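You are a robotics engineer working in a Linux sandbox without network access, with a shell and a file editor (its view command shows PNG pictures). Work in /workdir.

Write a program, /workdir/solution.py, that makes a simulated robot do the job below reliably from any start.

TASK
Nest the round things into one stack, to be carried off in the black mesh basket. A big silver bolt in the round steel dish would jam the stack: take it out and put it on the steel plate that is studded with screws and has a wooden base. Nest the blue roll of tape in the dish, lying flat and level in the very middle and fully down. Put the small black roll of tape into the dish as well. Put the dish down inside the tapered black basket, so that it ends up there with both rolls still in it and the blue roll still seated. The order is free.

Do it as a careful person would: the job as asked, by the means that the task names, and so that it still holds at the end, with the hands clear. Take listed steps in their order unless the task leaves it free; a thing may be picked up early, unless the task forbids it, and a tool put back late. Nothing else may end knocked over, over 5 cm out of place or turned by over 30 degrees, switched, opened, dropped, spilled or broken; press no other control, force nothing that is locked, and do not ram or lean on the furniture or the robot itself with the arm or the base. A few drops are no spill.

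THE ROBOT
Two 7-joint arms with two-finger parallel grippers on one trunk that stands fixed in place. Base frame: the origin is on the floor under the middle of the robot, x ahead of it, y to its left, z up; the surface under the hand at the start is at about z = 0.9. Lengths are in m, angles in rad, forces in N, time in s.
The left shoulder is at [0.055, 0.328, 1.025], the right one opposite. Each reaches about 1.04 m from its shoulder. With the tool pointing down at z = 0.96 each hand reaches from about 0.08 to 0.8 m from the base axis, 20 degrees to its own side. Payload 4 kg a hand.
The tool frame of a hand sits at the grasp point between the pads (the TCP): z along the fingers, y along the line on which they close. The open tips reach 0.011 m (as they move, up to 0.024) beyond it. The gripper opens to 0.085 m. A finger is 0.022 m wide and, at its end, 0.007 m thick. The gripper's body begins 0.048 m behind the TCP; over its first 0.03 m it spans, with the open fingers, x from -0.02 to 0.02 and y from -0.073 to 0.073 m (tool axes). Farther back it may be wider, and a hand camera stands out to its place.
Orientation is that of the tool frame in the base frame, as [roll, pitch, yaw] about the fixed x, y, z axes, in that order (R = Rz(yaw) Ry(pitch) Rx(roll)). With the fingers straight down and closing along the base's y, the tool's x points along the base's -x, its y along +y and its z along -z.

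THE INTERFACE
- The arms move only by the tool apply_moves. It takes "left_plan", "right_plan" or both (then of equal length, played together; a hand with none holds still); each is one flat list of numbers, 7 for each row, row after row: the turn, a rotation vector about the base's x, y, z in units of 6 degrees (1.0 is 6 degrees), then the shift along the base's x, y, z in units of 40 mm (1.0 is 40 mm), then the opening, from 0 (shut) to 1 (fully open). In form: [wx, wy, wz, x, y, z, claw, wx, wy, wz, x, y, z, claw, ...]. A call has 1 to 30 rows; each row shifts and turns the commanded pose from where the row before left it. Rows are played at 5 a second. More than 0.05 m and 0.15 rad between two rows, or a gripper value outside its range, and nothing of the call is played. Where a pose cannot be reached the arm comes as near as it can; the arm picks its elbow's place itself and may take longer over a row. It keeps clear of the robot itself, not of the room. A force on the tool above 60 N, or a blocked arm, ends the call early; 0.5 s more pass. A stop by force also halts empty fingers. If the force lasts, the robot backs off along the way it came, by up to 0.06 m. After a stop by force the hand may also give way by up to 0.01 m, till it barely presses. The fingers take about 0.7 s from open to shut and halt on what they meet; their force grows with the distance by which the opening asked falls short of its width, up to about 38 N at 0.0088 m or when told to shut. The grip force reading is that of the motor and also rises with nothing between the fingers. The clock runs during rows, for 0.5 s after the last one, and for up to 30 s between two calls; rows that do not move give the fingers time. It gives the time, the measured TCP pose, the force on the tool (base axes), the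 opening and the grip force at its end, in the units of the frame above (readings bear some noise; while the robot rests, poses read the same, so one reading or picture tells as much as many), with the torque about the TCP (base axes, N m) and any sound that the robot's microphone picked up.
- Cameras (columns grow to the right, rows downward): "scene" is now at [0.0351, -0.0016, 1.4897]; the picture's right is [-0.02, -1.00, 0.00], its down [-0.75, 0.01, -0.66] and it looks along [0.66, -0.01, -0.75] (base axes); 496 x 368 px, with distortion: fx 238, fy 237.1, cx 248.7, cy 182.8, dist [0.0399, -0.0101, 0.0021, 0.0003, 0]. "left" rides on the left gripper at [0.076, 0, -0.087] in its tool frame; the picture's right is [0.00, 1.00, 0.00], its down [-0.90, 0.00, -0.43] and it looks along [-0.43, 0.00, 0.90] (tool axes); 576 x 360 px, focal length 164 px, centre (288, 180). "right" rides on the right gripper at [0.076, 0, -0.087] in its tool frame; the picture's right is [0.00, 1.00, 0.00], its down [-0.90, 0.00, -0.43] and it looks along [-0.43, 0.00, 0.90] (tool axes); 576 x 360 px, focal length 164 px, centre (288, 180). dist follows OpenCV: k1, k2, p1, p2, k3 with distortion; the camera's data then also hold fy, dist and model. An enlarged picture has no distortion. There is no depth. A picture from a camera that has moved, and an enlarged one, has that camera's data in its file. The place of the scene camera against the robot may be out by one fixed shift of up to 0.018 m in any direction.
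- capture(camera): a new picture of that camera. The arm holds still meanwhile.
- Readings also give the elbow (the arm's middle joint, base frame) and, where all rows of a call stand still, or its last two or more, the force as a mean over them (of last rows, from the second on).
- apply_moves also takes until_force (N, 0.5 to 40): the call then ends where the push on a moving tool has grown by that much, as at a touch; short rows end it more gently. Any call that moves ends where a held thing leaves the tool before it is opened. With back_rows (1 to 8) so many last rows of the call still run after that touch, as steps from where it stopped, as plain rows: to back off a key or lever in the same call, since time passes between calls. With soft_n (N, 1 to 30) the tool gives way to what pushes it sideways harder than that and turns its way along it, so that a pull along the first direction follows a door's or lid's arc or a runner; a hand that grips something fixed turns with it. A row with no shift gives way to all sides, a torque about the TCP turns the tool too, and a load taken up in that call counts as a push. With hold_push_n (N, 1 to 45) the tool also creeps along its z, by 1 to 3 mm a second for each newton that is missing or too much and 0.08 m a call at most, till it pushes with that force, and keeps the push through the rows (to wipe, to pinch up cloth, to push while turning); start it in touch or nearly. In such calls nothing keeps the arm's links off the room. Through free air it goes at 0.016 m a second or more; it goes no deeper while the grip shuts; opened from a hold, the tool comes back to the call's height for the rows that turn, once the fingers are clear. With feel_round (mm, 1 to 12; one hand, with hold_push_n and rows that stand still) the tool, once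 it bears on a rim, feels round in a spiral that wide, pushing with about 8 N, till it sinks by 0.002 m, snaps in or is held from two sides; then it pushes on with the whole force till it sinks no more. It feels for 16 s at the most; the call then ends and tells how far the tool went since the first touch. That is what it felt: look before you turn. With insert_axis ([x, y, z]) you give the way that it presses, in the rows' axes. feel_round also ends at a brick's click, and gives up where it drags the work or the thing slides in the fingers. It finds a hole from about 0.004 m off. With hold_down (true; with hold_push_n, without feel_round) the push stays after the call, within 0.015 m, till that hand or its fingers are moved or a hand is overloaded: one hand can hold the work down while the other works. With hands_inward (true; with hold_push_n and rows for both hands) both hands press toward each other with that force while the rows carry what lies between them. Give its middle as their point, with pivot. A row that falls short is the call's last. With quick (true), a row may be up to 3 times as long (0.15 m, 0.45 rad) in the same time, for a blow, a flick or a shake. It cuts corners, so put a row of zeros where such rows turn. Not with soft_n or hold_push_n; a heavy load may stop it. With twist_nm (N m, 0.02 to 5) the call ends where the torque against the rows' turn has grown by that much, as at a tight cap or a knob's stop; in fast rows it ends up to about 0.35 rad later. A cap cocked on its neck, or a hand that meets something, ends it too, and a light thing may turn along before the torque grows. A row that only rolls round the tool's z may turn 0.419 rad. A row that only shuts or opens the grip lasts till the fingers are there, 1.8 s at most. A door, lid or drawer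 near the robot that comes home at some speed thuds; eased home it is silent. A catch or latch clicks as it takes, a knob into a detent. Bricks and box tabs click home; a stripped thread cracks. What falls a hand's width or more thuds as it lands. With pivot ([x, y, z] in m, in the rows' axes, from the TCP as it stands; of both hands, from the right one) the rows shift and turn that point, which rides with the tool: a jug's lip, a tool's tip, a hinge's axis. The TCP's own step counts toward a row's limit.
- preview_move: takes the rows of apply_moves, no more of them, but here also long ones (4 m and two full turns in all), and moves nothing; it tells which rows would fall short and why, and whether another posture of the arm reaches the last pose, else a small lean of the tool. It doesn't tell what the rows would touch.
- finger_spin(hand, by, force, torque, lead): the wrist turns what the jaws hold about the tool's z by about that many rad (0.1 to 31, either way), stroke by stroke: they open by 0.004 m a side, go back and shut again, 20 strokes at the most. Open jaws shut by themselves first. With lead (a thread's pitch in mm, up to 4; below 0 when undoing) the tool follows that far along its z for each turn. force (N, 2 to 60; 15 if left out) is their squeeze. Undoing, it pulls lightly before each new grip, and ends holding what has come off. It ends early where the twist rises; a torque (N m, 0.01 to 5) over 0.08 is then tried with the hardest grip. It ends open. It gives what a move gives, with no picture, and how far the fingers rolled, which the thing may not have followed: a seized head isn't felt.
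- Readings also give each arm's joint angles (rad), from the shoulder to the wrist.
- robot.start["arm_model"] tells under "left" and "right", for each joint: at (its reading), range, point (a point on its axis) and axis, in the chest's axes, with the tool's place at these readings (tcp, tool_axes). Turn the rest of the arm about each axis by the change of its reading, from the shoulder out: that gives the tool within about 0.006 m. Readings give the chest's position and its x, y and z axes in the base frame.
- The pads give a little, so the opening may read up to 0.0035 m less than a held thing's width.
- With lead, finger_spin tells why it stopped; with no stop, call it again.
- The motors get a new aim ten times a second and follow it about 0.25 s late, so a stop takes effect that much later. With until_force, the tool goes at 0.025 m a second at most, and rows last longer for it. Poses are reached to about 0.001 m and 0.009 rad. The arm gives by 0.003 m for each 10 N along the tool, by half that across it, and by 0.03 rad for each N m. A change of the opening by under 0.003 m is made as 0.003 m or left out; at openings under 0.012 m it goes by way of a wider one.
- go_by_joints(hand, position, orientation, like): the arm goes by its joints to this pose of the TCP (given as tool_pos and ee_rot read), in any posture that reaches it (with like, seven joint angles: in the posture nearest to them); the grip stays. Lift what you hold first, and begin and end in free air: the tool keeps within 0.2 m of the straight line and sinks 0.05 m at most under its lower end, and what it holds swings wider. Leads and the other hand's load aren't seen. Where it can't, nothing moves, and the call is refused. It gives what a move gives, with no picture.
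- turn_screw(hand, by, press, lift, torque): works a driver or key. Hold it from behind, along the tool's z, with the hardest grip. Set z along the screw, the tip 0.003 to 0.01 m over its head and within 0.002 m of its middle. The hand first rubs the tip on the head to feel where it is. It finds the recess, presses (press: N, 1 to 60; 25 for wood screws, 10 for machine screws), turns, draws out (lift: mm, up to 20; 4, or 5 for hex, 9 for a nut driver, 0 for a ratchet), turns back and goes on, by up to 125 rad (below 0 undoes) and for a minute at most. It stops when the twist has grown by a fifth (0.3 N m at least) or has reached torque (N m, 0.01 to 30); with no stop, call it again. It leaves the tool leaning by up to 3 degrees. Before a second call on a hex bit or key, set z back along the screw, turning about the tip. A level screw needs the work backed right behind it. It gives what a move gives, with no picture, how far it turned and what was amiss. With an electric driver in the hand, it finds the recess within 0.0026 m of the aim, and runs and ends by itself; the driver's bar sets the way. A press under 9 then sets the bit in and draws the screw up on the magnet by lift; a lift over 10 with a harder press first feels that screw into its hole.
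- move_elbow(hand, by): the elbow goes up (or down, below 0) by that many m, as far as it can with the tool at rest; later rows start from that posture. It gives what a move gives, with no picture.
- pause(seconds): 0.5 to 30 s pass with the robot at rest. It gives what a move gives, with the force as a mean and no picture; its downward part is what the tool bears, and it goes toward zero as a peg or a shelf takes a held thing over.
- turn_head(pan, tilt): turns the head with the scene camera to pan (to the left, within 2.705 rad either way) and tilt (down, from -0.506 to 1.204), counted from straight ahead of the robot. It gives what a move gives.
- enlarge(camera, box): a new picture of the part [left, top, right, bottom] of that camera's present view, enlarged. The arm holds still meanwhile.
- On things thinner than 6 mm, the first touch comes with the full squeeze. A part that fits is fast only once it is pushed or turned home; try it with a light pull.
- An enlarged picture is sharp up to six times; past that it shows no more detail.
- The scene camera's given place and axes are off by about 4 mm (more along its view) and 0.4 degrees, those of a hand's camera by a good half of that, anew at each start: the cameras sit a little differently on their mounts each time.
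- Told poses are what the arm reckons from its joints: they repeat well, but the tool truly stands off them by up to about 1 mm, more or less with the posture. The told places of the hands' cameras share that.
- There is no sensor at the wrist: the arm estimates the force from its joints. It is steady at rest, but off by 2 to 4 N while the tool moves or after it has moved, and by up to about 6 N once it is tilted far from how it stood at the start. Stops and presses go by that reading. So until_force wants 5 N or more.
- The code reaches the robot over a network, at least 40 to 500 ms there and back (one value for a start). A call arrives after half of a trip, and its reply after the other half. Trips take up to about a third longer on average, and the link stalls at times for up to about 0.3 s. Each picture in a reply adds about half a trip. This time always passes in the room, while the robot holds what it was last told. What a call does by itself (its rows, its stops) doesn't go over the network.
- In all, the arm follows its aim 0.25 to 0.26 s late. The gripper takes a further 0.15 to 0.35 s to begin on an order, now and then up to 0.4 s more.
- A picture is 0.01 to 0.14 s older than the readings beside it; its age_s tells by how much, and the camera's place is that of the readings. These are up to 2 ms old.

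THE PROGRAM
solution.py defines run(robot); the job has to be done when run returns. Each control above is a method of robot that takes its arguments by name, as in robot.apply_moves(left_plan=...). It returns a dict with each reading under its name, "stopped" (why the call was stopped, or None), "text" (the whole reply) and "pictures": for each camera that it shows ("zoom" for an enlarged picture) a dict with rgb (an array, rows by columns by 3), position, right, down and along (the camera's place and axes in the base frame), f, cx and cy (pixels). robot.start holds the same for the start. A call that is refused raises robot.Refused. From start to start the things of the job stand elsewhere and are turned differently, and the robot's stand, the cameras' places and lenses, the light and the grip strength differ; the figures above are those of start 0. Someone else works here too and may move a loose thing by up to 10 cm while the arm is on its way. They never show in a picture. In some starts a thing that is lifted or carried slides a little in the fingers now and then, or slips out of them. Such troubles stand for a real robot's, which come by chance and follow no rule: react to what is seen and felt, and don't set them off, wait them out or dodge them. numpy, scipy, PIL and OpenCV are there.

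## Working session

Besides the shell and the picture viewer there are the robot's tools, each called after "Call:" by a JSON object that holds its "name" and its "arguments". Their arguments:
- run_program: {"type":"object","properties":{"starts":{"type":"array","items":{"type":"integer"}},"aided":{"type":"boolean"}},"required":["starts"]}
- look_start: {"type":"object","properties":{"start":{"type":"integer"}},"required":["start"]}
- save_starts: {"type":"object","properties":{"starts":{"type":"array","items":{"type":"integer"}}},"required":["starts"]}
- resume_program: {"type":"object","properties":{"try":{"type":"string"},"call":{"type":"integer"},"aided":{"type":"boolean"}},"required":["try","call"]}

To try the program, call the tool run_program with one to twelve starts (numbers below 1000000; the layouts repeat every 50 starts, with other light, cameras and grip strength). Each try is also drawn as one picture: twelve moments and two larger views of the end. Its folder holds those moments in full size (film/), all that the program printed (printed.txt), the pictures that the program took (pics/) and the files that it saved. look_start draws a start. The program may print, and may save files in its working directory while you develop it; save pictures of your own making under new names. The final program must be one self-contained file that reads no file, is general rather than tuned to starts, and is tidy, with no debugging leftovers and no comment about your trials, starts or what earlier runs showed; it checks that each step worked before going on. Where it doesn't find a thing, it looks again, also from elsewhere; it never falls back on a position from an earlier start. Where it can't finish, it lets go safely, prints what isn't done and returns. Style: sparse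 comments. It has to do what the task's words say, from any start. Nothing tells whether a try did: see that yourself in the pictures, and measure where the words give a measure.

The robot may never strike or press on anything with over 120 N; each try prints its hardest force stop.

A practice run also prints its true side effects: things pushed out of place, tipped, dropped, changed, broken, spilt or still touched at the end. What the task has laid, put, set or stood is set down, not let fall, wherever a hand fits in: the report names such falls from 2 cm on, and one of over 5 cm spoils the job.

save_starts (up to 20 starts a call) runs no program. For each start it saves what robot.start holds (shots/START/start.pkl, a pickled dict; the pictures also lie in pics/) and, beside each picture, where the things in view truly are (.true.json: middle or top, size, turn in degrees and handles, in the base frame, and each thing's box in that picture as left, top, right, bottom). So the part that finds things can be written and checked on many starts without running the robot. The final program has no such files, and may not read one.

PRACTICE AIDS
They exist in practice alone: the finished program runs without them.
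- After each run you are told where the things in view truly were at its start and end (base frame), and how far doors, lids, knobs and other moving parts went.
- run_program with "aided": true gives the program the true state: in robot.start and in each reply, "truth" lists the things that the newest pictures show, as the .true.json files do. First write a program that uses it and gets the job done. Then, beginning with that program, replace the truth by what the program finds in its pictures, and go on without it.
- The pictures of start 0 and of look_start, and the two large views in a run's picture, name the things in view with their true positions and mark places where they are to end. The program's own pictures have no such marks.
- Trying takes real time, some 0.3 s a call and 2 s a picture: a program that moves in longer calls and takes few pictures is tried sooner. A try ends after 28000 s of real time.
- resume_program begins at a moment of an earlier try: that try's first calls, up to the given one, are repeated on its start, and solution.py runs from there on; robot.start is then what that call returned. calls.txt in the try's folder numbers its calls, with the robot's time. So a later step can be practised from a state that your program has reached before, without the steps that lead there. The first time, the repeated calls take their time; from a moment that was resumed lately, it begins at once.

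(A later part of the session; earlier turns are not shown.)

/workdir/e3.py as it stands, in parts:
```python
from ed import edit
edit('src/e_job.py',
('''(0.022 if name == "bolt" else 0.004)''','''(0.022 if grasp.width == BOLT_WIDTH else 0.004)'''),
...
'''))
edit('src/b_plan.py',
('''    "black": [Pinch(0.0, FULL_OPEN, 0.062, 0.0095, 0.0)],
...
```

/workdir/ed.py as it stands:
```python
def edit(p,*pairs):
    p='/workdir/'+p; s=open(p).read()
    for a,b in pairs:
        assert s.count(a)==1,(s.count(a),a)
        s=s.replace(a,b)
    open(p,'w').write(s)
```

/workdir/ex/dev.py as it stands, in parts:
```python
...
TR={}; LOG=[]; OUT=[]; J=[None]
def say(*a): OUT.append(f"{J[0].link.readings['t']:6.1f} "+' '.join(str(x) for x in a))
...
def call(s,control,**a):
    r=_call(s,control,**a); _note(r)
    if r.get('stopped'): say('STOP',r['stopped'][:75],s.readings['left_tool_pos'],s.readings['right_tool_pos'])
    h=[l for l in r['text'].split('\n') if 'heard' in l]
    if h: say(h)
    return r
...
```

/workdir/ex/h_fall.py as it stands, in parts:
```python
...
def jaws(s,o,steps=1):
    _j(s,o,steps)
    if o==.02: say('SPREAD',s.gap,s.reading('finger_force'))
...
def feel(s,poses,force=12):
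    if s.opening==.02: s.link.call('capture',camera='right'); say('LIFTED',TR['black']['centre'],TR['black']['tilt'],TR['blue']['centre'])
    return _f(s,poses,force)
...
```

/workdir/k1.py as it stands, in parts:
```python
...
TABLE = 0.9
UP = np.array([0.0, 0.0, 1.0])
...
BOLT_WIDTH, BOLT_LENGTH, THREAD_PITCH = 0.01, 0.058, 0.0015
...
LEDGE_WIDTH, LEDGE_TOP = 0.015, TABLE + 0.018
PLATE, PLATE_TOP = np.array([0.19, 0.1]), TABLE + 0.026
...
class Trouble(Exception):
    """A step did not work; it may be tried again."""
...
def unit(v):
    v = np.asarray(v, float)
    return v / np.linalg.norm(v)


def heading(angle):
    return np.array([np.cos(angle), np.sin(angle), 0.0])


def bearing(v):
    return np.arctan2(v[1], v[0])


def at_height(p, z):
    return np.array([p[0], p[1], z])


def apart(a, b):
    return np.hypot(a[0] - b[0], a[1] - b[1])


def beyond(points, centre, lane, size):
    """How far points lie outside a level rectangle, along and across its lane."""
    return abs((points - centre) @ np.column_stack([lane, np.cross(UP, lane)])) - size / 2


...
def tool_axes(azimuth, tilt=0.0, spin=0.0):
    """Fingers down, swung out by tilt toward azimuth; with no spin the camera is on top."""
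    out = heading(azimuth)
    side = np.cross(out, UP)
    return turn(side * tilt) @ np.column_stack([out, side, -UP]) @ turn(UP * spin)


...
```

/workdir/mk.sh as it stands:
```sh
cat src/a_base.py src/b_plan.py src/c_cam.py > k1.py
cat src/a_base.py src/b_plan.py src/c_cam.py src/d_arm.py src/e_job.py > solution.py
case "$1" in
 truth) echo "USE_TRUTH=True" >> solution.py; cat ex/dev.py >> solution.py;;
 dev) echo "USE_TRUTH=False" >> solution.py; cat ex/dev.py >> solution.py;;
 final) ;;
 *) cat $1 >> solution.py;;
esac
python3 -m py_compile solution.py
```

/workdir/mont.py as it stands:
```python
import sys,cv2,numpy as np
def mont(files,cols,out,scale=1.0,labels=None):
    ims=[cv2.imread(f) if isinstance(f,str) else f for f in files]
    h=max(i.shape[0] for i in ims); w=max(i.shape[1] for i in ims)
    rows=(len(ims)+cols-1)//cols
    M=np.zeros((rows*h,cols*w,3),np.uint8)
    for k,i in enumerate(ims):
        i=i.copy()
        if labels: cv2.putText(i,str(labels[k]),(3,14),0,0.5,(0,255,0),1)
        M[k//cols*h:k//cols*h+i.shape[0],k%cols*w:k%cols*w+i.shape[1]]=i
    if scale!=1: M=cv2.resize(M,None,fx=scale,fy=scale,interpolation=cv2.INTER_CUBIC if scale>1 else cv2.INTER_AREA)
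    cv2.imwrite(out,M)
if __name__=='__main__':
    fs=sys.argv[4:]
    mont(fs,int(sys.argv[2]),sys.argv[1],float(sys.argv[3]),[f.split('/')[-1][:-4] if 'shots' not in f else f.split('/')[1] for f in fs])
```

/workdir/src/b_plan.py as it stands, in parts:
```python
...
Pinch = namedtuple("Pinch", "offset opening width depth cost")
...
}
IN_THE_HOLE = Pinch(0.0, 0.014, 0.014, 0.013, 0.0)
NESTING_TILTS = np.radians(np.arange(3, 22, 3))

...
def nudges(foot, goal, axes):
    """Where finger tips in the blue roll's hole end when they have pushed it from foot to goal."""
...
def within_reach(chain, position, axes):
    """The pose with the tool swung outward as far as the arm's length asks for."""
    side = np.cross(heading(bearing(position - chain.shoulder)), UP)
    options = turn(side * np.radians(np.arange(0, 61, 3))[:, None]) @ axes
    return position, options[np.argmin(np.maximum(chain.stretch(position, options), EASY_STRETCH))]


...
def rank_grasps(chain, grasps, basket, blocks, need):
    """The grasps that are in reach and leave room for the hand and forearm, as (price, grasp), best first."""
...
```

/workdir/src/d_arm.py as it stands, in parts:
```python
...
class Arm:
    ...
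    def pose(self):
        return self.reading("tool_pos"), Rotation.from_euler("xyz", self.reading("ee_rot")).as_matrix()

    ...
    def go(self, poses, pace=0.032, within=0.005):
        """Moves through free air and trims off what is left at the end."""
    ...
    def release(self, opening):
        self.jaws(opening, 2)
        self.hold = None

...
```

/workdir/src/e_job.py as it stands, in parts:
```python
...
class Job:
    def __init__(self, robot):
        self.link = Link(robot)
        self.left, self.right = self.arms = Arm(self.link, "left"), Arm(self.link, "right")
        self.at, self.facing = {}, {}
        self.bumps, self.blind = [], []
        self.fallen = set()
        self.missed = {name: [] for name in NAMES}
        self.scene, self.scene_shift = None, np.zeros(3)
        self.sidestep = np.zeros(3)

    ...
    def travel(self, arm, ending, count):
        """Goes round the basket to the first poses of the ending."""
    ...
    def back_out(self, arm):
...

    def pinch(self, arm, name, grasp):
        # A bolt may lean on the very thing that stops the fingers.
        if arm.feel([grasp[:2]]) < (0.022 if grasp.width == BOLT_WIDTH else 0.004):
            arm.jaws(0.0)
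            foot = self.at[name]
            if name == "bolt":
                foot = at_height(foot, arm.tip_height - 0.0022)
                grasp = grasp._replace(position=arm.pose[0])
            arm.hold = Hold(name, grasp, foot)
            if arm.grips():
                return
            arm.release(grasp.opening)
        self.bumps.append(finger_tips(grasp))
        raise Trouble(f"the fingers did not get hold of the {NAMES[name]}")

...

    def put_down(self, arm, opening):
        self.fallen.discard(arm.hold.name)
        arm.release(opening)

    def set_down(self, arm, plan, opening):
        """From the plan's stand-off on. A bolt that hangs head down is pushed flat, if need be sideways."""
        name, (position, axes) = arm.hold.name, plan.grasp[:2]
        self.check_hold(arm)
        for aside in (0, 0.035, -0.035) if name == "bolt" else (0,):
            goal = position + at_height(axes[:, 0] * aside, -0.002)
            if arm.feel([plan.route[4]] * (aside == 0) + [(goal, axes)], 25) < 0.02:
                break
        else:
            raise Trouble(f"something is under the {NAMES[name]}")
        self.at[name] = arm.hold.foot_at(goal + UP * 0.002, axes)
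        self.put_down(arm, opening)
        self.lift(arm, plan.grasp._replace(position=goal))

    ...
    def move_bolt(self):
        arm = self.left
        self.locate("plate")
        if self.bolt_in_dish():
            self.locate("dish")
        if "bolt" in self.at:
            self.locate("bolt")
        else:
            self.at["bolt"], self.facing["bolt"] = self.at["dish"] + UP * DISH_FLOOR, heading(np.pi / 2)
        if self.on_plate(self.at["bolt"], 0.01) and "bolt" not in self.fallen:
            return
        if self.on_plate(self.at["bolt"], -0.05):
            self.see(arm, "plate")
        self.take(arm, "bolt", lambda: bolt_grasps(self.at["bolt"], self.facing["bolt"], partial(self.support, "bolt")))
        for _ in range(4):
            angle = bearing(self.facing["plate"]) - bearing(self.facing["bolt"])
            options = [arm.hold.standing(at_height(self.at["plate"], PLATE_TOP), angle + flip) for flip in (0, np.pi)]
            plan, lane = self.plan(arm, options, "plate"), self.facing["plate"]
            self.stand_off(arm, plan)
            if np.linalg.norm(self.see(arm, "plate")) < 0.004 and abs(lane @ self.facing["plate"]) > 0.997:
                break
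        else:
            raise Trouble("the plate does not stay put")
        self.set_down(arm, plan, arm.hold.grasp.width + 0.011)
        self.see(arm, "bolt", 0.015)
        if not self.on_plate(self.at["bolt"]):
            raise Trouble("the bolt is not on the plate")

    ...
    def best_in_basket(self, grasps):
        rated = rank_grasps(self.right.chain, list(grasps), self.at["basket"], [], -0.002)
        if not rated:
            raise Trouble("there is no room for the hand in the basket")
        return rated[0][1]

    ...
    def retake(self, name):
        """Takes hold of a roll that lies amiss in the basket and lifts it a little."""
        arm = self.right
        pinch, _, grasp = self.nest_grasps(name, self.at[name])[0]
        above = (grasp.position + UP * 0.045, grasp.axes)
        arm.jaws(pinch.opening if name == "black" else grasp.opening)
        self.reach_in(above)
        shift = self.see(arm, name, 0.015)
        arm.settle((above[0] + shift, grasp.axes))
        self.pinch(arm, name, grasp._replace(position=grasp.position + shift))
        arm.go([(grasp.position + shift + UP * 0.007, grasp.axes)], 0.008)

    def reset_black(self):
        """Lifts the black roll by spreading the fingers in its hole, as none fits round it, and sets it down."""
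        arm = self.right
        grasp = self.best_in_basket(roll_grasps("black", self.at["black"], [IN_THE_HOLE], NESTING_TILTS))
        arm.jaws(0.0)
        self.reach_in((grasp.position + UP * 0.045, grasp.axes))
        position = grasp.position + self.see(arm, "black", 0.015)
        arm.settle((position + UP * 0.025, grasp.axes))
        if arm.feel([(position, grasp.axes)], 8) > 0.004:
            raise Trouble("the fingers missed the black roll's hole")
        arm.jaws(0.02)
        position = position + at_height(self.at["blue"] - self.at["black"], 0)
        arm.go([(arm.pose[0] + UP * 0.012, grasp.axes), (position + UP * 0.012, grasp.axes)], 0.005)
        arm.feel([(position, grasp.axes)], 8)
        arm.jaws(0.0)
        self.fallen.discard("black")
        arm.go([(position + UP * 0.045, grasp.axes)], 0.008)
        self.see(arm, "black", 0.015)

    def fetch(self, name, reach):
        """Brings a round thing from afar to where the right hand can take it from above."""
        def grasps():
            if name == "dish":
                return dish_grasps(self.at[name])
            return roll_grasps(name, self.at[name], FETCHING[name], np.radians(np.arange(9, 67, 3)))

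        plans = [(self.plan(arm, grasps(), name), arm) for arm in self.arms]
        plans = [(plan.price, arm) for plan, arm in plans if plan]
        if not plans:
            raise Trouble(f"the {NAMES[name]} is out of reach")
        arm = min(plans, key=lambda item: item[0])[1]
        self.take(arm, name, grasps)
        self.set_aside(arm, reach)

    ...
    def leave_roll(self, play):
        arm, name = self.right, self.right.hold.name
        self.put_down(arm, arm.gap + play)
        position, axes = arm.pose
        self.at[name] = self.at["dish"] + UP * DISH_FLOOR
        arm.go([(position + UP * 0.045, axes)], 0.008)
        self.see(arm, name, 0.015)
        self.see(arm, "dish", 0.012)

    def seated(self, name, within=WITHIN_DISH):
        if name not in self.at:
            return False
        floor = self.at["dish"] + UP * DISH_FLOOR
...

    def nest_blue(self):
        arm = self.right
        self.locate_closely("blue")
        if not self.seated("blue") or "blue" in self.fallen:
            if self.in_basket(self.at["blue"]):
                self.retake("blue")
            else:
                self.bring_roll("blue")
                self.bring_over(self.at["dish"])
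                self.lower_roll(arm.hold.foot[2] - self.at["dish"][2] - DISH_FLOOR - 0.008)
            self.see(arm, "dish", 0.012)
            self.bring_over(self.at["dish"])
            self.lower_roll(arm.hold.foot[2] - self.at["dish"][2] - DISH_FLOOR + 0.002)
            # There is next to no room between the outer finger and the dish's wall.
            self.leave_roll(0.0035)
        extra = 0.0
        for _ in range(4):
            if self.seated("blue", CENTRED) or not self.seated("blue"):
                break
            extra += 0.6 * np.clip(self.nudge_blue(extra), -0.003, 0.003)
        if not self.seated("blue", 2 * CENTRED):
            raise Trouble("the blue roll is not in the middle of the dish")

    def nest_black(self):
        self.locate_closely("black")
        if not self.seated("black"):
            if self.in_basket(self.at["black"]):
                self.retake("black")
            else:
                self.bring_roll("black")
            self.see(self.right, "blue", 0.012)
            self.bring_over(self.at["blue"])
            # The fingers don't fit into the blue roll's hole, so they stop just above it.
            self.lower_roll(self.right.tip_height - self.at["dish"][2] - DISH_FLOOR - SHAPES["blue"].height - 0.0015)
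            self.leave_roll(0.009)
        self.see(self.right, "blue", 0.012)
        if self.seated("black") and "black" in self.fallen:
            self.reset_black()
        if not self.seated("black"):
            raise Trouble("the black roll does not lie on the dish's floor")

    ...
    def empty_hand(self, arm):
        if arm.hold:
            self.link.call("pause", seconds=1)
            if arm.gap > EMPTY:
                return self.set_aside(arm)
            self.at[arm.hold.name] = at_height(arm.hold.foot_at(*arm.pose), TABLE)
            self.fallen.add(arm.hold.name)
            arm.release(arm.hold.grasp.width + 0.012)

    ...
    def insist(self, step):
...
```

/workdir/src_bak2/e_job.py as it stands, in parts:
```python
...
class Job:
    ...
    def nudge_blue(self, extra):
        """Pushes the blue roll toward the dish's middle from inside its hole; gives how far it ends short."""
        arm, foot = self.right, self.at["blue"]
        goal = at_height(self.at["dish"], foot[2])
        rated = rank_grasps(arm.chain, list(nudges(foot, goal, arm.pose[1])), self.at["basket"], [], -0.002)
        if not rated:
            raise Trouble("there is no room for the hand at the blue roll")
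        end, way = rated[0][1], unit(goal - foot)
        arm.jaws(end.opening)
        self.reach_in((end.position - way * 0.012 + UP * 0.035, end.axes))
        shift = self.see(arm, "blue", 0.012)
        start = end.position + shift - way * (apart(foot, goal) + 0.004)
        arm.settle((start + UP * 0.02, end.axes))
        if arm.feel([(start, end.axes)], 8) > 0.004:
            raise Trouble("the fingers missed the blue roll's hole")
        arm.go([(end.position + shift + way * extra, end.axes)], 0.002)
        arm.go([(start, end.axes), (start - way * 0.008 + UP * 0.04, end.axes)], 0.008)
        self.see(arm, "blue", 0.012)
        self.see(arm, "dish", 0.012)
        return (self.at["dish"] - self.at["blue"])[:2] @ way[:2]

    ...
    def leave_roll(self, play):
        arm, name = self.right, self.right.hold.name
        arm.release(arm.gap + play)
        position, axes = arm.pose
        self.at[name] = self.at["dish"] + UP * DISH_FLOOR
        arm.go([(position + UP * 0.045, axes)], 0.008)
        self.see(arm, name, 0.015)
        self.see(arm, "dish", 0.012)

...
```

```bash
cd /workdir; cp -r src src_bak3; python3 - <<'E'
from ed import edit
s=open('src/e_job.py').read()
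a=s.index('    def reset_black(self):'); b=s.index('    def fetch(self, name, reach):')
edit('src/e_job.py',(s[a:b],''),
 ('''        if self.seated("black") and "black" in self.fallen:
            self.reset_black()
''',''),
 (''' or "blue" in self.fallen:''',':'),
 ('''        self.fallen = set()
''','''        self.slipped = None
'''),
 ('''    def put_down(self, arm, opening):
        self.fallen.discard(arm.hold.name)
        arm.release(opening)

''',''),
 ('''        self.put_down(arm, opening)
''','''        arm.release(opening)
'''),
 ('''        self.put_down(arm, arm.gap + play)
''','''        arm.release(arm.gap + play)
'''),
 ('''"bolt" not in self.fallen:''','''self.slipped != "bolt":'''),
 ('''            self.fallen.add(arm.hold.name)
''','''            self.slipped = arm.hold.name
'''),
 ('''        self.set_down(arm, plan, arm.hold.grasp.width + 0.011)
''','''        self.set_down(arm, plan, arm.hold.grasp.width + 0.011)
        self.slipped = None
'''),
 ('''    def pinch(self, arm, name, grasp):
        # A bolt may lean on the very thing that stops the fingers.
        if arm.feel([grasp[:2]]) < (0.022 if grasp.width == BOLT_WIDTH else 0.004):
''','''    def pinch(self, arm, name, grasp, shortfall=0.004):
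        # A bolt may lean on the very thing that stops the fingers.
        if arm.feel([grasp[:2]]) < (0.022 if grasp.width == BOLT_WIDTH else shortfall):
'''),
 ('''        self.pinch(arm, name, grasp._replace(position=grasp.position + shift))
        arm.go([(grasp.position + shift + UP * 0.007, grasp.axes)], 0.008)
''','''        self.pinch(arm, name, grasp._replace(position=grasp.position + shift), 0.009)
        arm.go([(arm.pose[0] + UP * 0.007, grasp.axes)], 0.008)
'''))
edit('src/b_plan.py',('IN_THE_HOLE = Pinch(0.0, 0.014, 0.014, 0.013, 0.0)\n',''))
E
grep -n "fallen\|slipped\|best_in_basket" src/*.py; cat ex/h_fall.py; cat ex/drop_hook.py; ls runs | tail -5
```

```text
src/e_job.py:13:        self.slipped = None
src/e_job.py:367:        if self.on_plate(self.at["bolt"], 0.01) and self.slipped != "bolt":
src/e_job.py:382:        self.slipped = None
src/e_job.py:464:    def best_in_basket(self, grasps):
src/e_job.py:474:        end, way = self.best_in_basket(nudges(foot, goal, arm.pose[1])), unit(goal - foot)
src/e_job.py:594:            self.slipped = arm.hold.name

_br=Job.bring_roll; DROPPED=set()
def bring_roll(s,name):
    _br(s,name); arm=s.right
    if name not in DROPPED:
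        DROPPED.add(name); s.bring_over(s.at['dish']); p,a=arm.pose
        arm.go([(p+UP*.035,a)]); arm.jaws(min(arm.gap+.012,.085)); arm.link.call('pause',seconds=1)
        arm.go([(p+UP*.05,a)]); arm.jaws(0.0); arm.link.call('capture',camera='right')
        say('FORCED',name,[(k,TR[k]['centre'],TR[k]['tilt']) for k in('dish',name)])
        raise Trouble('forced drop')
Job.bring_roll=bring_roll
_sd=Job.set_down
def set_down(s,arm,plan,opening):
    if arm.hold.name=='bolt' and 'bolt' not in DROPPED:
        DROPPED.add('bolt'); arm.jaws(.03); arm.link.call('pause',seconds=1); arm.jaws(0.0); raise Trouble('forced drop')
    _sd(s,arm,plan,opening)
Job.set_down=set_down
_j=Arm.jaws
def jaws(s,o,steps=1):
    _j(s,o,steps)
    if o==.02: say('SPREAD',s.gap,s.reading('finger_force'))
Arm.jaws=jaws
_f=Arm.feel
def feel(s,poses,force=12):
    if s.opening==.02: s.link.call('capture',camera='right'); say('LIFTED',TR['black']['centre'],TR['black']['tilt'],TR['blue']['centre'])
    return _f(s,poses,force)
Arm.feel=feel
_ob=Job.over_basket; DROPPED=set()
def over_basket(s,goal):
    d=_ob(s,goal); arm=s.right
    if arm.hold and arm.hold.name in DROP and arm.hold.name not in DROPPED:
        DROPPED.add(arm.hold.name); rng=np.random.default_rng(int(abs(s.at['plate'][0])*1e3)+len(DROPPED))
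        p,a=arm.pose; arm.go([(p+heading(rng.uniform(0,6.3))*rng.uniform(0,.04)+UP*.01,a)])
        arm.jaws(min(arm.gap+.025,.085)); arm.link.call('pause',seconds=1); arm.jaws(0.0)
        arm.link.call('capture',camera='right')
        say('FORCED',arm.hold.name,[(k,TR[k]['centre'],TR[k]['tilt']) for k in('dish',arm.hold.name)])
        raise Trouble('forced drop')
    return d
Job.over_basket=over_basket
033_start42
033_start7
034_start41
034_start44
034_start47
```

```bash
cd /workdir; python3 - <<'E'
from ed import edit
edit('src/e_job.py',
 ('''        self.slipped = None
        self.missed''','''        self.bolt_laid = False
        self.missed'''),
 ('''self.slipped != "bolt":
            return
''','''self.bolt_laid:
            return
        self.bolt_laid = False
'''),
 ('''            self.slipped = arm.hold.name
''',''),
 ('''        self.slipped = None
''','''        self.bolt_laid = True
'''),
 ('''    def best_in_basket(self, grasps):
        rated = rank_grasps(self.right.chain, list(grasps), self.at["basket"], [], -0.002)
        if not rated:
            raise Trouble("there is no room for the hand in the basket")
        return rated[0][1]

''',''),
 ('''        end, way = self.best_in_basket(nudges(foot, goal, arm.pose[1])), unit(goal - foot)
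''','''        rated = rank_grasps(arm.chain, list(nudges(foot, goal, arm.pose[1])), self.at["basket"], [], -0.002)
        if not rated:
            raise Trouble("there is no room for the hand in the basket")
        end, way = rated[0][1], unit(goal - foot)
'''))
E
cat > ex/g2.py <<'E'

# forced bolt drops with real vision: each set-down on the plate is replaced by a drop somewhere awkward
N=[0]; RNG=[None]
_take=Job.take
def take(j,arm,name,grasps):
    _take(j,arm,name,grasps)
    if name!='bolt' or N[0]>=DROPS: return
    N[0]+=1
    rng=RNG[0]=RNG[0] or np.random.default_rng(int(j.at['plate'][0]*1e5)+SEED)
    lane=j.facing['plate']; side=np.cross(UP,lane); u=rng.uniform()
    if u<.45:
        c=rng.uniform(-1,1,2); c[rng.integers(2)]=rng.choice([-1,1]); c=c*(PLATE/2+LEDGE_WIDTH+rng.uniform(-.025,.012))
        target=j.at['plate']+c[0]*lane+c[1]*side
        if target[0]<j.at['plate'][0]: target=j.at['plate']-c[0]*lane-c[1]*side
    elif u<.75: target=j.at['dish']+heading(rng.uniform(1.5,4.7))*rng.uniform(.02,.09)
    else: target=j.at['dish']+rng.uniform(.3,1)*(j.at['plate']-j.at['dish'])+heading(np.pi/2)*rng.uniform(-.08,.08)
    j.back_out(arm)
    ax=tool_axes(bearing(target-arm.chain.shoulder)+rng.uniform(-.8,.8))
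    j.travel(arm,[within_reach(arm.chain,at_height(target,TABLE+rng.uniform(.07,.15)),ax)],1)
    arm.jaws(min(arm.gap+.02,.085)); j.link.call('pause',seconds=2); arm.jaws(0.0); j.link.call('capture',camera='left')
    t=TR['bolt']; say('FORCED',N[0],'bolt',t['centre'],t['yaw'],t['tilt'],'off plate',beyond(np.array(t['centre']),j.at['plate'],lane,PLATE).round(3),'dish',round(apart(t['centre'],j.at['dish']),3))
    raise Trouble('forced drop')
Job.take=take
ATTEMPTS=22
def work(s):
    s.insist(s.get_ready); s.insist(s.move_bolt)
Job.work=work
E
(echo "USE_TRUTH=False; DROPS=5; SEED=0"; cat ex/dev.py ex/g2.py) > ex/t_g2.py; sh mk.sh ex/t_g2.py
```

```text
(no output)
```

Call:
{"name": "run_program", "arguments": {"starts": [40,42,12,23], "aided": true}}

```text
start 40: the program ran to its end; ended at 517 s after 245 calls; force stops 0; side effects: ten millimetre bolt was let fall 5 cm into its place; picture: runs/035_start40/film.png
truly, at the start (base frame, m): ten millimetre bolt middle [0.63, 0.09, 0.923], turned 90.0 degrees; steel test plate middle [0.246, 0.14, 0.916], turned 121.0 degrees; masking tape middle [0.806, 0.194, 0.912], turned -132.0 degrees; steel parts dish middle [0.63, 0.09, 0.921], turned 90.0 degrees; insulating tape middle [0.87, 0.032, 0.909], turned 47.0 degrees; waste paper basket middle [0.64, -0.292, 1.045], turned 23.0 degrees; gauge spindle middle [0.34, 0.409, 0.937], turned to 0.0 degrees (shut 0.0, open 122.0); red peak hand middle [0.334, 0.402, 0.932], turned to 0.0 degrees (shut 0.0, open 124.0); torque gauge middle [0.34, 0.41, 0.915], turned 90.0 degrees; purple case lid middle [0.333, -0.278, 0.909], turned to 190.6 degrees (shut 0.0, open 191.0); extension bar middle [0.273, -0.195, 0.932], turned -90.0 degrees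; back cover screw middle [0.272, -0.502, 0.941], turned 90.0 degrees; ribbed cross-head bit middle [0.38, -0.161, 0.925], turned 90.0 degrees; hex socket screw middle [0.246, 0.193, 0.928], turned 121.0 degrees; bar clip middle [0.247, -0.188, 0.932], slid to -0.0 (shut 0.0, open 0.002); screwdriver set case middle [0.335, -0.176, 0.919], turned 90.0 degrees
truly, at the end (base frame, m): ten millimetre bolt middle [0.607, 0.008, 0.906], turned 12.0 degrees; steel test plate middle [0.246, 0.14, 0.916], turned 121.0 degrees; masking tape middle [0.806, 0.194, 0.912], turned -132.0 degrees; steel parts dish middle [0.63, 0.09, 0.921], turned 90.0 degrees; insulating tape middle [0.87, 0.032, 0.909], turned 47.0 degrees; waste paper basket middle [0.64, -0.292, 1.045], turned 23.0 degrees; box cover plate middle [0.3, -0.55, 0.941], turned 90.0 degrees; die-cast box middle [0.3, -0.55, 0.92], turned 90.0 degrees; gauge spindle middle [0.34, 0.409, 0.937], turned to 0.0 degrees (shut 0.0, open 122.0); torque gauge middle [0.34, 0.41, 0.915], turned 90.0 degrees; ten millimetre washer middle [0.58, 0.565, 0.901], turned 115.0 degrees; ratchet screwdriver middle [0.173, -0.369, 0.916], turned -3.0 degrees; purple case lid middle [0.333, -0.278, 0.909], turned to 190.6 degrees (shut 0.0, open 191.0); yellow rag middle [0.47, -0.81, 0.903], its own corners [[0.615, -0.915, 0.902], [0.58, -0.678, 0.904], [0.327, -0.707, 0.901], [0.359, -0.951, 0.903]], 95% lying open; ratchet collar middle [0.177, -0.308, 0.917], turned to -0.0 degrees (shut -24.0, open 24.0); penetrating oil can middle [0.23, -0.87, 0.981], turned 110.0 degrees
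truly, parts that move: gauge spindle turns from 0 (shut) to 122 (open) degrees: 0 at the start, 0 to 0 on the way, 0 at the end; red peak hand turns from 0 (shut) to 124 (open) degrees: 0 at the start, 0 to 0 on the way, 0 at the end; purple case lid turns from 0 (shut) to 191 (open) degrees: 190.6 at the start, 190.6 to 190.6 on the way, 190.6 at the end; bar clip slides from 0 (shut) to 2 (open) mm: -0 at the start, -0 to -0 on the way, -0 at the end; clear bit cover turns from 0 (shut) to 200 (open) degrees: 200 at the start, 200 to 200 on the way, 200 at the end; ratchet collar turns from -24 (shut) to 24 (open) degrees: -0 at the start, -0 to -0 on the way, -0 at the end
Setback: the left arm was stopped: stopped in row 5 (left hand): the held thing left the tool; the commanded pose is now the measured one
Setback: forced drop
Setback: forced drop
Setback: forced drop
Setback: the left arm can't get there
Setback: the left arm can't get there
Setback: the left arm can't get there
Setback: the left arm can't get there
Setback: the left arm can't get there
Setback: the left arm can't get there
Setback: the left arm can't get there
Setback: the left arm can't get there
Setback: the left arm can't get there
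Setback: the left arm can't get there
Setback: the left arm can't get there
Setback: the left arm can't get there
Setback: the left arm can't get there
Setback: the left arm can't get there
Setback: the left arm can't get there
Setback: the left arm can't get there
Setback: the left arm can't get there
Setback: the left arm can't get there
Not done: the bolt is not on the steel plate
Not done: the dish is not in the basket
Not done: the blue roll is not seated in the middle of the dish
Not done: the black roll is not in the dish
  70.9 STOP stopped in row 5 (left hand): the held thing left the tool; the commanded p [0.6138, 0.0885, 1.0373] [0.3662, -0.5494, 1.1205]

start 42: the program ran to its end; ended at 311 s after 172 calls; force stops 0; side effects: none; picture: runs/035_start42/film.png
truly, at the start (base frame, m): ten millimetre bolt middle [0.68, 0.09, 0.923], turned 90.0 degrees; steel test plate middle [0.318, 0.146, 0.916], turned -96.0 degrees; masking tape middle [0.737, 0.312, 0.912], turned 20.0 degrees; steel parts dish middle [0.68, 0.09, 0.921], turned 90.0 degrees; insulating tape middle [0.867, -0.167, 0.909], turned -143.0 degrees; waste paper basket middle [0.681, -0.213, 1.045], turned 0.0 degrees; gauge spindle middle [0.39, 0.409, 0.937], turned to 0.0 degrees (shut 0.0, open 122.0); red peak hand middle [0.384, 0.402, 0.932], turned to 0.0 degrees (shut 0.0, open 124.0); torque gauge middle [0.39, 0.41, 0.915], turned 90.0 degrees; purple case lid middle [0.383, -0.278, 0.909], turned to 190.6 degrees (shut 0.0, open 191.0); cross-head screw middle [0.298, 0.223, 0.928], turned -96.0 degrees; extension bar middle [0.323, -0.195, 0.932], turned -90.0 degrees; back cover screw middle [0.322, -0.502, 0.941], turned 90.0 degrees;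 ribbed cross-head screw middle [0.295, 0.194, 0.928], turned -96.0 degrees; ratchet collar middle [0.227, -0.308, 0.917], turned to -0.0 degrees (shut -24.0, open 24.0); ratchet screwdriver middle [0.223, -0.369, 0.916], turned -3.0 degrees
truly, at the end (base frame, m): ten millimetre bolt middle [0.319, 0.149, 0.938], turned -92.0 degrees; steel test plate middle [0.318, 0.146, 0.916], turned -96.0 degrees; masking tape middle [0.737, 0.312, 0.912], turned 20.0 degrees; steel parts dish middle [0.68, 0.09, 0.921], turned 90.0 degrees; insulating tape middle [0.867, -0.167, 0.909], turned -143.0 degrees; waste paper basket middle [0.681, -0.213, 1.045], turned 0.0 degrees; box cover plate middle [0.35, -0.55, 0.941], turned 90.0 degrees; front cover screw middle [0.378, -0.598, 0.941], turned 90.0 degrees; die-cast box middle [0.35, -0.55, 0.92], turned 90.0 degrees; gauge spindle middle [0.39, 0.409, 0.937], turned to 0.0 degrees (shut 0.0, open 122.0); red peak hand middle [0.384, 0.402, 0.932], turned to 0.0 degrees (shut 0.0, open 124.0); torque gauge middle [0.39, 0.41, 0.915], turned 90.0 degrees; ratchet screwdriver middle [0.223, -0.369, 0.916], turned -3.0 degrees; ten millimetre nut middle [0.6, 0.515, 0.904], turned 90.0 degrees; ten millimetre washer middle [0.63, 0.565, 0.901], turned 115.0 degrees; purple case lid middle [0.383, -0.278, 0.909], turned to 190.6 degrees (shut 0.0, open 191.0)
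truly, parts that move: gauge spindle turns from 0 (shut) to 122 (open) degrees: 0 at the start, 0 to 0 on the way, 0 at the end; red peak hand turns from 0 (shut) to 124 (open) degrees: 0 at the start, 0 to 0 on the way, 0 at the end; purple case lid turns from 0 (shut) to 191 (open) degrees: 190.6 at the start, 190.6 to 190.6 on the way, 190.6 at the end; ratchet collar turns from -24 (shut) to 24 (open) degrees: -0 at the start, -0 to -0 on the way, -0 at the end; magnetic bit holder turns from 0 (shut) to 360 (open) degrees: -0 at the start, -0 to -0 on the way, -0 at the end; clear bit cover turns from 0 (shut) to 200 (open) degrees: 200 at the start, 200 to 200 on the way, 200 at the end
Setback: the left arm was stopped: stopped in row 5 (left hand): the held thing left the tool; the commanded pose is now the measured one
Setback: forced drop
Setback: forced drop
Setback: forced drop
Setback: forced drop
Not done: the dish is not in the basket
Not done: the blue roll is not seated in the middle of the dish
Not done: the black roll is not in the dish
  58.5 STOP stopped in row 5 (left hand): the held thing left the tool; the commanded p [0.648, 0.1364, 1.062] [0.3661, -0.5494, 1.1207]

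start 12: the program ran to its end; ended at 1247 s after 630 calls; force stops 0; side effects: bolt tipped; ten millimetre bolt was let fall 2 cm into its place; picture: runs/035_start12/film.png
truly, at the start (base frame, m): ten millimetre bolt middle [0.63, 0.04, 0.923], turned 90.0 degrees; steel test plate middle [0.198, -0.003, 0.916], turned -90.0 degrees; masking tape middle [0.8, 0.236, 0.912], turned -8.0 degrees; steel parts dish middle [0.63, 0.04, 0.921], turned 90.0 degrees; insulating tape middle [0.811, -0.167, 0.909], turned 166.0 degrees; waste paper basket middle [0.616, -0.32, 1.045], turned 173.0 degrees; gauge spindle middle [0.34, 0.359, 0.937], turned to 0.0 degrees (shut 0.0, open 122.0); red peak hand middle [0.334, 0.352, 0.932], turned to 0.0 degrees (shut 0.0, open 124.0); torque gauge middle [0.34, 0.36, 0.915], turned 90.0 degrees; purple case lid middle [0.333, -0.328, 0.909], turned to 190.6 degrees (shut 0.0, open 191.0); extension bar middle [0.273, -0.245, 0.932], turned -90.0 degrees; screwdriver set case middle [0.335, -0.226, 0.919], turned 90.0 degrees; seven millimetre socket middle [0.298, -0.217, 0.923], turned 79.0 degrees; hex bit middle [0.426, -0.189, 0.925], turned 90.0 degrees; eight millimetre socket middle [0.298, -0.201, 0.923], turned 116.0 degrees; six millimetre socket middle [0.272, -0.217, 0.923], turned 92.0 degrees
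truly, at the end (base frame, m): ten millimetre bolt middle [0.236, -0.149, 0.929], turned -94.0 degrees; steel test plate middle [0.198, -0.003, 0.916], turned -90.0 degrees; masking tape middle [0.8, 0.236, 0.912], turned -8.0 degrees; steel parts dish middle [0.63, 0.04, 0.921], turned 90.0 degrees; insulating tape middle [0.811, -0.167, 0.909], turned 166.0 degrees; waste paper basket middle [0.616, -0.32, 1.045], turned 173.0 degrees; box cover plate middle [0.3, -0.6, 0.941], turned 90.0 degrees; front cover screw middle [0.328, -0.648, 0.941], turned 90.0 degrees; die-cast box middle [0.3, -0.6, 0.92], turned 90.0 degrees; gauge spindle middle [0.34, 0.359, 0.937], turned to 0.0 degrees (shut 0.0, open 122.0); red peak hand middle [0.334, 0.352, 0.932], turned to 0.0 degrees (shut 0.0, open 124.0); torque gauge middle [0.34, 0.36, 0.915], turned 90.0 degrees; ten millimetre nut middle [0.55, 0.465, 0.904], turned 90.0 degrees; ten millimetre washer middle [0.58, 0.515, 0.901], turned 115.0 degrees; purple case lid middle [0.329, -0.327, 0.909], turned to 190.6 degrees (shut 0.0, open 191.0); ratchet screwdriver middle [0.173, -0.419, 0.916], turned -3.0 degrees
truly, parts that move: gauge spindle turns from 0 (shut) to 122 (open) degrees: 0 at the start, 0 to 0 on the way, 0 at the end; red peak hand turns from 0 (shut) to 124 (open) degrees: 0 at the start, 0 to 0 on the way, 0 at the end; purple case lid turns from 0 (shut) to 191 (open) degrees: 190.6 at the start, 190.6 to 190.6 on the way, 190.6 at the end; ratchet collar turns from -24 (shut) to 24 (open) degrees: -0 at the start, -0 to -0 on the way, -0 at the end; clear bit cover turns from 0 (shut) to 200 (open) degrees: 200 at the start, 200 to 200 on the way, 200 at the end; magnetic bit holder turns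 from 0 (shut) to 360 (open) degrees: -0 at the start, -0 to -0 on the way, -0 at the end; shaft clip slides from 0 (shut) to 2 (open) mm: -0 at the start, -0 to -0 on the way, -0 at the end; bar clip slides from 0 (shut) to 2 (open) mm: -0 at the start, -0 to -0 on the way, -0 at the end
Setback: forced drop
Setback: the left arm was stopped: stopped in row 8 (left hand): the held thing left the tool; the commanded pose is now the measured one
Setback: forced drop
Setback: forced drop
Setback: forced drop
Setback: the fingers did not get hold of the bolt
Setback: the bolt does not stay put
Setback: the fingers did not get hold of the bolt
Setback: the bolt does not stay put
Setback: the fingers did not get hold of the bolt
Setback: the fingers did not get hold of the bolt
Setback: the fingers did not get hold of the bolt
Setback: the bolt does not stay put
Setback: the bolt does not stay put
Setback: the fingers did not get hold of the bolt
Setback: the bolt does not stay put
Setback: the bolt does not stay put
Setback: the bolt does not stay put
Setback: the fingers did not get hold of the bolt
Setback: the bolt does not stay put
Setback: the fingers did not get hold of the bolt
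Setback: the bolt does not stay put
Not done: the bolt is not on the steel plate
Not done: the dish is not in the basket
Not done: the blue roll is not seated in the middle of the dish
Not done: the black roll is not in the dish
 123.8 STOP stopped in row 8 (left hand): the held thing left the tool; the commanded p [0.3265, -0.0385, 0.988] [0.3664, -0.5498, 1.1201]

start 23: the program ran to its end; ended at 1639 s after 1723 calls; force stops 0; side effects: bolt tipped; bolt was dropped, not set down; ten millimetre bolt was let fall 5 cm into its place; picture: runs/035_start23/film.png
truly, at the start (base frame, m): ten millimetre bolt middle [0.63, 0.09, 0.923], turned 90.0 degrees; steel test plate middle [0.236, 0.201, 0.916], turned 34.0 degrees; masking tape middle [0.72, 0.307, 0.912], turned -179.0 degrees; steel parts dish middle [0.63, 0.09, 0.921], turned 90.0 degrees; insulating tape middle [0.863, -0.064, 0.909], turned 100.0 degrees; waste paper basket middle [0.63, -0.2, 1.045], turned 90.0 degrees; gauge spindle middle [0.34, 0.409, 0.937], turned to 0.0 degrees (shut 0.0, open 122.0); red peak hand middle [0.334, 0.402, 0.932], turned to 0.0 degrees (shut 0.0, open 124.0); torque gauge middle [0.34, 0.41, 0.915], turned 90.0 degrees; purple case lid middle [0.333, -0.278, 0.909], turned to 190.6 degrees (shut 0.0, open 191.0); big hex bolt middle [0.271, 0.256, 0.928], turned 34.0 degrees; shaft clip middle [0.298, -0.206, 0.925], slid to -0.0 (shut 0.0, open 0.002); hex socket screw middle [0.289, 0.203, 0.928], turned 34.0 degrees; extension bar middle [0.273, -0.195, 0.932], turned -90.0 degrees; back cover screw middle [0.272, -0.502, 0.941], turned 90.0 degrees; ribbed cross-head bit middle [0.38, -0.161, 0.925], turned 90.0 degrees
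truly, at the end (base frame, m): ten millimetre bolt middle [0.545, 0.059, 0.928], turned -166.0 degrees; steel test plate middle [0.236, 0.201, 0.916], turned 34.0 degrees; masking tape middle [0.72, 0.307, 0.912], turned -179.0 degrees; steel parts dish middle [0.63, 0.09, 0.921], turned 90.0 degrees; insulating tape middle [0.863, -0.064, 0.909], turned 100.0 degrees; waste paper basket middle [0.696, -0.245, 1.045], turned 90.0 degrees; front cover screw middle [0.328, -0.598, 0.941], turned 90.0 degrees; box cover plate middle [0.3, -0.55, 0.941], turned 90.0 degrees; back cover screw middle [0.272, -0.502, 0.941], turned 90.0 degrees; die-cast box middle [0.3, -0.55, 0.92], turned 90.0 degrees; ten millimetre nut middle [0.55, 0.515, 0.904], turned 90.0 degrees; sheared bolt head middle [0.47, 0.515, 0.905], turned 105.0 degrees; ten millimetre washer middle [0.58, 0.565, 0.901], turned 115.0 degrees; gauge spindle middle [0.34, 0.409, 0.937], turned to 0.0 degrees (shut 0.0, open 122.0); red peak hand middle [0.334, 0.402, 0.932], turned to 0.0 degrees (shut 0.0, open 124.0); torque gauge middle [0.34, 0.41, 0.915], turned 90.0 degrees
truly, parts that move: gauge spindle turns from 0 (shut) to 122 (open) degrees: 0 at the start, 0 to 0 on the way, 0 at the end; red peak hand turns from 0 (shut) to 124 (open) degrees: 0 at the start, 0 to 0 on the way, 0 at the end; purple case lid turns from 0 (shut) to 191 (open) degrees: 190.6 at the start, 190.6 to 190.6 on the way, 190.6 at the end; shaft clip slides from 0 (shut) to 2 (open) mm: -0 at the start, -0 to -0 on the way, -0 at the end; bar clip slides from 0 (shut) to 2 (open) mm: -0 at the start, -0 to -0 on the way, -0 at the end; clear bit cover turns from 0 (shut) to 200 (open) degrees: 200 at the start, 200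 to 200 on the way, 200 at the end
Setback: forced drop
Setback: the left arm can't get there
Setback: the left arm can't get there
Setback: the left arm can't get there
Setback: the left arm can't get there
Setback: the left arm can't get there
Setback: the left arm can't get there
Setback: the left arm can't get there
Setback: the left arm can't get there
Setback: the left arm can't get there
Setback: the left arm can't get there
Setback: the left arm can't get there
Setback: the left arm can't get there
Setback: the left arm can't get there
Setback: the left arm can't get there
Setback: the left arm can't get there
Setback: the left arm can't get there
Setback: the left arm can't get there
Setback: the left arm can't get there
Setback: the left arm can't get there
Setback: the left arm can't get there
Setback: the left arm can't get there
Not done: the bolt is not on the steel plate
Not done: the dish is not in the basket
Not done: the blue roll is not seated in the middle of the dish
Not done: the black roll is not in the dish
```

```bash
cd /workdir; grep -vE "basket S|plate S|dish S|check_hold" runs/035_start23/trace.txt | cut -c1-125 | sed -n 1,70p
```

```text
  10.1 find 0 fingers S [-0.0003 -0.0004 -0.0062] 0.58
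  20.6 find 1 fingers S [ 0.0018 -0.0005 -0.0056] 0.56
  28.2 find 4 basket H [ 0.6955 -0.2458  0.9   ] 0.45 | err [-0.5 -0.8  0. ] 0
  31.0 find 5 basket H [ 0.6956 -0.2454  0.9   ] 0.44 | err [-0.4 -0.4  0. ] 0
  47.6 stand_off left az 0 tilt 0 o 0.030 price -1.24
  47.6 find 15 bolt [0.629  0.0937 0.914 ] 0.71 | err [-1.  4.  0.] 0
  47.6 find 16 bolt [0.629  0.0937 0.914 ] 0.72 | err [-1.  4.  0.] 0
  51.3 find 17 bolt [0.629  0.0947 0.914 ] 0.72 | err [-1.  5.  0.] 0
  51.3 find 18 bolt [0.629  0.0947 0.914 ] 0.72 | err [-1.  5.  0.] 0
  54.9 feel left short 0.0005 F [-0.4 -1.9  1.5] o 0.03
  56.9 pinch bolt o 0.0096 30.5
  74.1 FORCED 1 bolt [0.545, 0.059, 0.928] -166.0 58 off plate [0.086 0.236] dish 0.084
  74.1 PRINT Setback: forced drop
  89.6 find 24 bolt [0.5576 0.1046 0.9   ] 0.23 | err [ 13.  46. -19.] 73
  89.6 find 25 bolt [0.5588 0.1024 0.9   ] 0.16 | err [ 14.  43. -19.] -17
  89.6 find 26 bolt [0.5723 0.041  0.9   ] 0.18 | err [ 27. -18. -19.] -56
  89.6 find 27 bolt [0.6646 0.1382 0.914 ] 0.17 | err [120.  79.  -5.] -59
  89.6 find 28 bolt [0.557  0.1033 0.9   ] 0.25 | err [ 12.  44. -19.] 67
  89.6 find 29 bolt [0.6385 0.0251 0.9   ] 0.15 | err [ 94. -34. -19.] -2
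  89.6 find 30 bolt [0.431  0.0519 0.9   ] 0.2 | err [-114.   -7.  -19.] 4
  89.6 find 31 bolt [0.409  0.1766 0.9   ] 0.21 | err [-136.  118.  -19.] -59
  89.6 find 32 bolt [ 0.4237 -0.0392  0.9   ] 0.17 | err [-121.  -98.  -19.] -17
  96.5 find 33 bolt [0.669  0.1391 0.914 ] 0.21 | err [124.  80.  -5.] -53
  96.5 find 34 bolt [0.5784 0.1552 0.9   ] 0.21 | err [ 33.  96. -19.] 25
  96.5 find 35 bolt [0.5808 0.0227 0.9   ] 0.17 | err [ 36. -36. -19.] -53
  96.5 find 36 bolt [0.6972 0.1033 0.9   ] 0.18 | err [152.  44. -19.] 85
  96.5 find 37 bolt [0.6492 0.1534 0.9   ] 0.17 | err [104.  94. -19.] -20
  96.5 find 38 bolt [0.6982 0.0691 0.9   ] 0.12 | err [153.  10. -19.] 67
  96.5 find 39 bolt [0.5729 0.1511 0.9   ] 0.18 | err [ 28.  92. -19.] 31
  96.5 find 40 bolt [0.4747 0.1852 0.9   ] 0.2 | err [-70. 126. -19.] -50
  96.5 find 41 bolt [0.5699 0.0636 0.9   ] 0.17 | err [ 25.   5. -19.] 88
 104.0 find 42 bolt [0.4193 0.0522 0.9   ] 0.15 | err [-126.   -7.  -19.] 28
 104.0 find 43 bolt [0.3545 0.2022 0.9   ] 0.21 | err [-191.  143.  -19.] 28
 104.0 find 44 bolt [0.4136 0.0627 0.9   ] 0.13 | err [-131.    4.  -19.] -68
 104.0 find 45 bolt [0.5226 0.0594 0.9   ] 0.11 | err [-22.   0. -19.] 55
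 104.0 find 46 bolt [0.5842 0.2983 0.9   ] 0.1 | err [ 39. 239. -19.] -11
 104.0 find 47 bolt [0.5078 0.1443 0.9   ] 0.16 | err [-37.  85. -19.] -44
 104.0 find 48 bolt [0.3489 0.1963 0.9   ] 0.29 | err [-196.  137.  -19.] 28
 104.0 find 49 bolt [0.2871 0.2041 0.918 ] 0.24 | err [-258.  145.   -1.] -77
 104.0 find 50 bolt [0.3721 0.1197 0.9   ] 0.1 | err [-173.   61.  -19.] -11
 111.7 find 51 bolt [0.2192 0.147  0.926 ] 0.26 | err [-326.   88.    7.] -62
 111.7 find 52 bolt [0.2333 0.2659 0.9   ] 0.19 | err [-312.  207.  -19.] 19
 111.7 find 53 bolt [0.2714 0.1751 0.9   ] 0.27 | err [-274.  116.  -19.] -77
 111.7 find 54 bolt [0.2628 0.1903 0.918 ] 0.26 | err [-282.  131.   -1.] -83
 111.7 find 55 bolt [0.3352 0.2157 0.9   ] 0.28 | err [-210.  157.  -19.] 16
 111.7 find 56 bolt [0.3006 0.1971 0.9   ] 0.2 | err [-244.  138.  -19.] -50
 111.7 find 57 bolt [0.1058 0.241  0.918 ] 0.19 | err [-439.  182.   -1.] -11
 111.7 find 58 bolt [0.1089 0.3287 0.9   ] 0.17 | err [-436.  270.  -19.] -50
 111.7 find 59 bolt [0.1853 0.1292 0.9   ] 0.27 | err [-360.   70.  -19.] -89
 120.7 find 60 bolt [0.6475 0.1481 0.914 ] 0.21 | err [103.  89.  -5.] -17
 120.7 find 61 bolt [0.7005 0.2554 0.9   ] 0.19 | err [156. 196. -19.] -17
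 120.7 find 62 bolt [0.6978 0.0805 0.9   ] 0.2 | err [153.  22. -19.] 73
 120.7 find 63 bolt [0.6888 0.0542 0.9   ] 0.17 | err [144.  -5. -19.] 49
 120.7 find 64 bolt [0.6786 0.1373 0.9   ] 0.18 | err [134.  78. -19.] -53
 120.7 find 65 bolt [0.6986 0.0746 0.9   ] 0.13 | err [154.  16. -19.] 70
 120.7 find 66 bolt [0.5445 0.0845 0.9   ] 0.19 | err [ -1.  26. -19.] 85
 120.7 find 67 bolt [0.4724 0.2176 0.9   ] 0.14 | err [-73. 159. -19.] 73
 120.7 find 68 bolt [0.5671 0.0845 0.9   ] 0.15 | err [ 22.  26. -19.] 79
 128.8 find 69 bolt [0.6655 0.3211 0.9   ] 0.17 | err [121. 262. -19.] 58
 128.8 find 70 bolt [0.556  0.5069 0.9   ] 0.13 | err [ 11. 448. -19.] -86
 128.8 find 71 bolt [0.6668 0.319  0.9   ] 0.12 | err [122. 260. -19.] 64
 128.8 find 72 bolt [0.6706 0.3294 0.9   ] 0.16 | err [126. 270. -19.] 55
 128.8 find 73 bolt [0.739 0.477 0.9  ] 0.11 | err [194. 418. -19.] 76
 128.8 find 74 bolt [0.6902 0.3536 0.9   ] 0.16 | err [145. 295. -19.] 16
 128.8 find 75 bolt [0.605  0.4575 0.9   ] 0.11 | err [ 60. 399. -19.] 79
 128.8 find 76 bolt [0.5517 0.5147 0.9   ] 0.22 | err [  7. 456. -19.] 79
 128.8 find 77 bolt [0.4756 0.3347 0.9   ] 0.11 | err [-69. 276. -19.] -11
 137.2 find 78 bolt [ 0.7251 -0.4615  0.9   ] 0.05 | err [ 180. -521.  -19.] 55
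 137.2 find 79 bolt [ 0.6968 -0.3376  0.9   ] 0.23 | err [ 152. -397.  -19.] -8
 137.2 find 80 bolt [ 0.5677 -0.6758  0.9   ] 0.07 | err [  23. -735.  -19.] -5
```

```bash
cd /workdir; grep -E "FORCED|PRINT" runs/035_start12/trace.txt | cut -c1-125 | head -8;  grep -E "FORCED" runs/035_start4[02]/trace.txt | cut -c1-150
```

```text
  76.5 FORCED 1 bolt [0.288, 0.012, 0.909] 73.0 0 off plate [-0.08   0.037] dish 0.341
  76.5 PRINT Setback: forced drop
 123.8 PRINT Setback: the left arm was stopped: stopped in row 8 (left hand): the held thing left the tool; the commanded pos
 175.4 FORCED 2 bolt [0.297, 0.025, 0.906] 157.0 119 off plate [-0.067  0.046] dish 0.332
 175.4 PRINT Setback: forced drop
 225.2 FORCED 3 bolt [0.634, 0.081, 0.92] 170.0 120 off plate [-0.011  0.386] dish 0.042
 225.2 PRINT Setback: forced drop
 275.4 FORCED 4 bolt [0.236, -0.15, 0.929] -94.0 105 off plate [ 0.052 -0.014] dish 0.435
runs/035_start40/trace.txt: 126.9 FORCED 2 bolt [0.354, 0.145, 0.905] 140.0 172 off plate [-0.056  0.047] dish 0.277
runs/035_start40/trace.txt: 180.0 FORCED 3 bolt [0.356, 0.108, 0.906] 122.0 120 off plate [-0.011  0.026] dish 0.268
runs/035_start40/trace.txt: 233.4 FORCED 4 bolt [0.607, 0.008, 0.906] 12.0 120 off plate [0.207 0.187] dish 0.074
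runs/035_start42/trace.txt: 108.2 FORCED 2 bolt [0.401, 0.196, 0.909] 85.0 0 off plate [-0.031  0.025] dish 0.294
runs/035_start42/trace.txt: 155.9 FORCED 3 bolt [0.699, 0.095, 0.921] 112.0 60 off plate [-0.084  0.335] dish 0.027
runs/035_start42/trace.txt: 203.5 FORCED 4 bolt [0.404, 0.275, 0.905] 131.0 172 off plate [0.048 0.02 ] dish 0.329
runs/035_start42/trace.txt: 247.0 FORCED 5 bolt [0.434, 0.067, 0.908] 11.0 60 off plate [-0.034  0.07 ] dish 0.24
```

```bash
cd /workdir; cat lg.py | head -40; grep -nE "find [0-9]+ bolt" runs/035_start23/trace.txt | awk '$8+0>0.4 || $9+0>0.4' | cut -c1-120 | sed -n 5,14p; grep -n "PRINT" runs/035_start23/trace.txt | head -5 | cut -c1-100
```

```text
import pickle,sys,cv2,numpy as np
from mont import mont
def load(run): return pickle.load(open(f'runs/{run}/log.pkl','rb'))
if __name__=='__main__':
    out,cols,scale=sys.argv[1],int(sys.argv[2]),float(sys.argv[3]); ims=[];lab=[]
    for a in sys.argv[4:]:
        run,idx=a.split(':'); L=load(run)
        for i in idx.split(','):
            e=L[int(i)]; ims.append(e['pic']['rgb'][...,::-1]); lab.append(f"{run[4:]} {i} {e['name']}")
    mont(ims,cols,out,scale,lab)
24:  89.6 find 24 bolt [0.5576 0.1046 0.9   ] 0.23 | err [ 13.  46. -19.] 73
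25:  89.6 find 25 bolt [0.5588 0.1024 0.9   ] 0.16 | err [ 14.  43. -19.] -17
26:  89.6 find 26 bolt [0.5723 0.041  0.9   ] 0.18 | err [ 27. -18. -19.] -56
27:  89.6 find 27 bolt [0.6646 0.1382 0.914 ] 0.17 | err [120.  79.  -5.] -59
28:  89.6 find 28 bolt [0.557  0.1033 0.9   ] 0.25 | err [ 12.  44. -19.] 67
29:  89.6 find 29 bolt [0.6385 0.0251 0.9   ] 0.15 | err [ 94. -34. -19.] -2
30:  89.6 find 30 bolt [0.431  0.0519 0.9   ] 0.2 | err [-114.   -7.  -19.] 4
31:  89.6 find 31 bolt [0.409  0.1766 0.9   ] 0.21 | err [-136.  118.  -19.] -59
32:  89.6 find 32 bolt [ 0.4237 -0.0392  0.9   ] 0.17 | err [-121.  -98.  -19.] -17
33:  96.5 find 33 bolt [0.669  0.1391 0.914 ] 0.21 | err [124.  80.  -5.] -53
20:  74.1 PRINT Setback: forced drop
84: 137.2 PRINT Setback: the left arm can't get there
156: 210.8 PRINT Setback: the left arm can't get there
228: 285.1 PRINT Setback: the left arm can't get there
301: 358.1 PRINT Setback: the left arm can't get there
```

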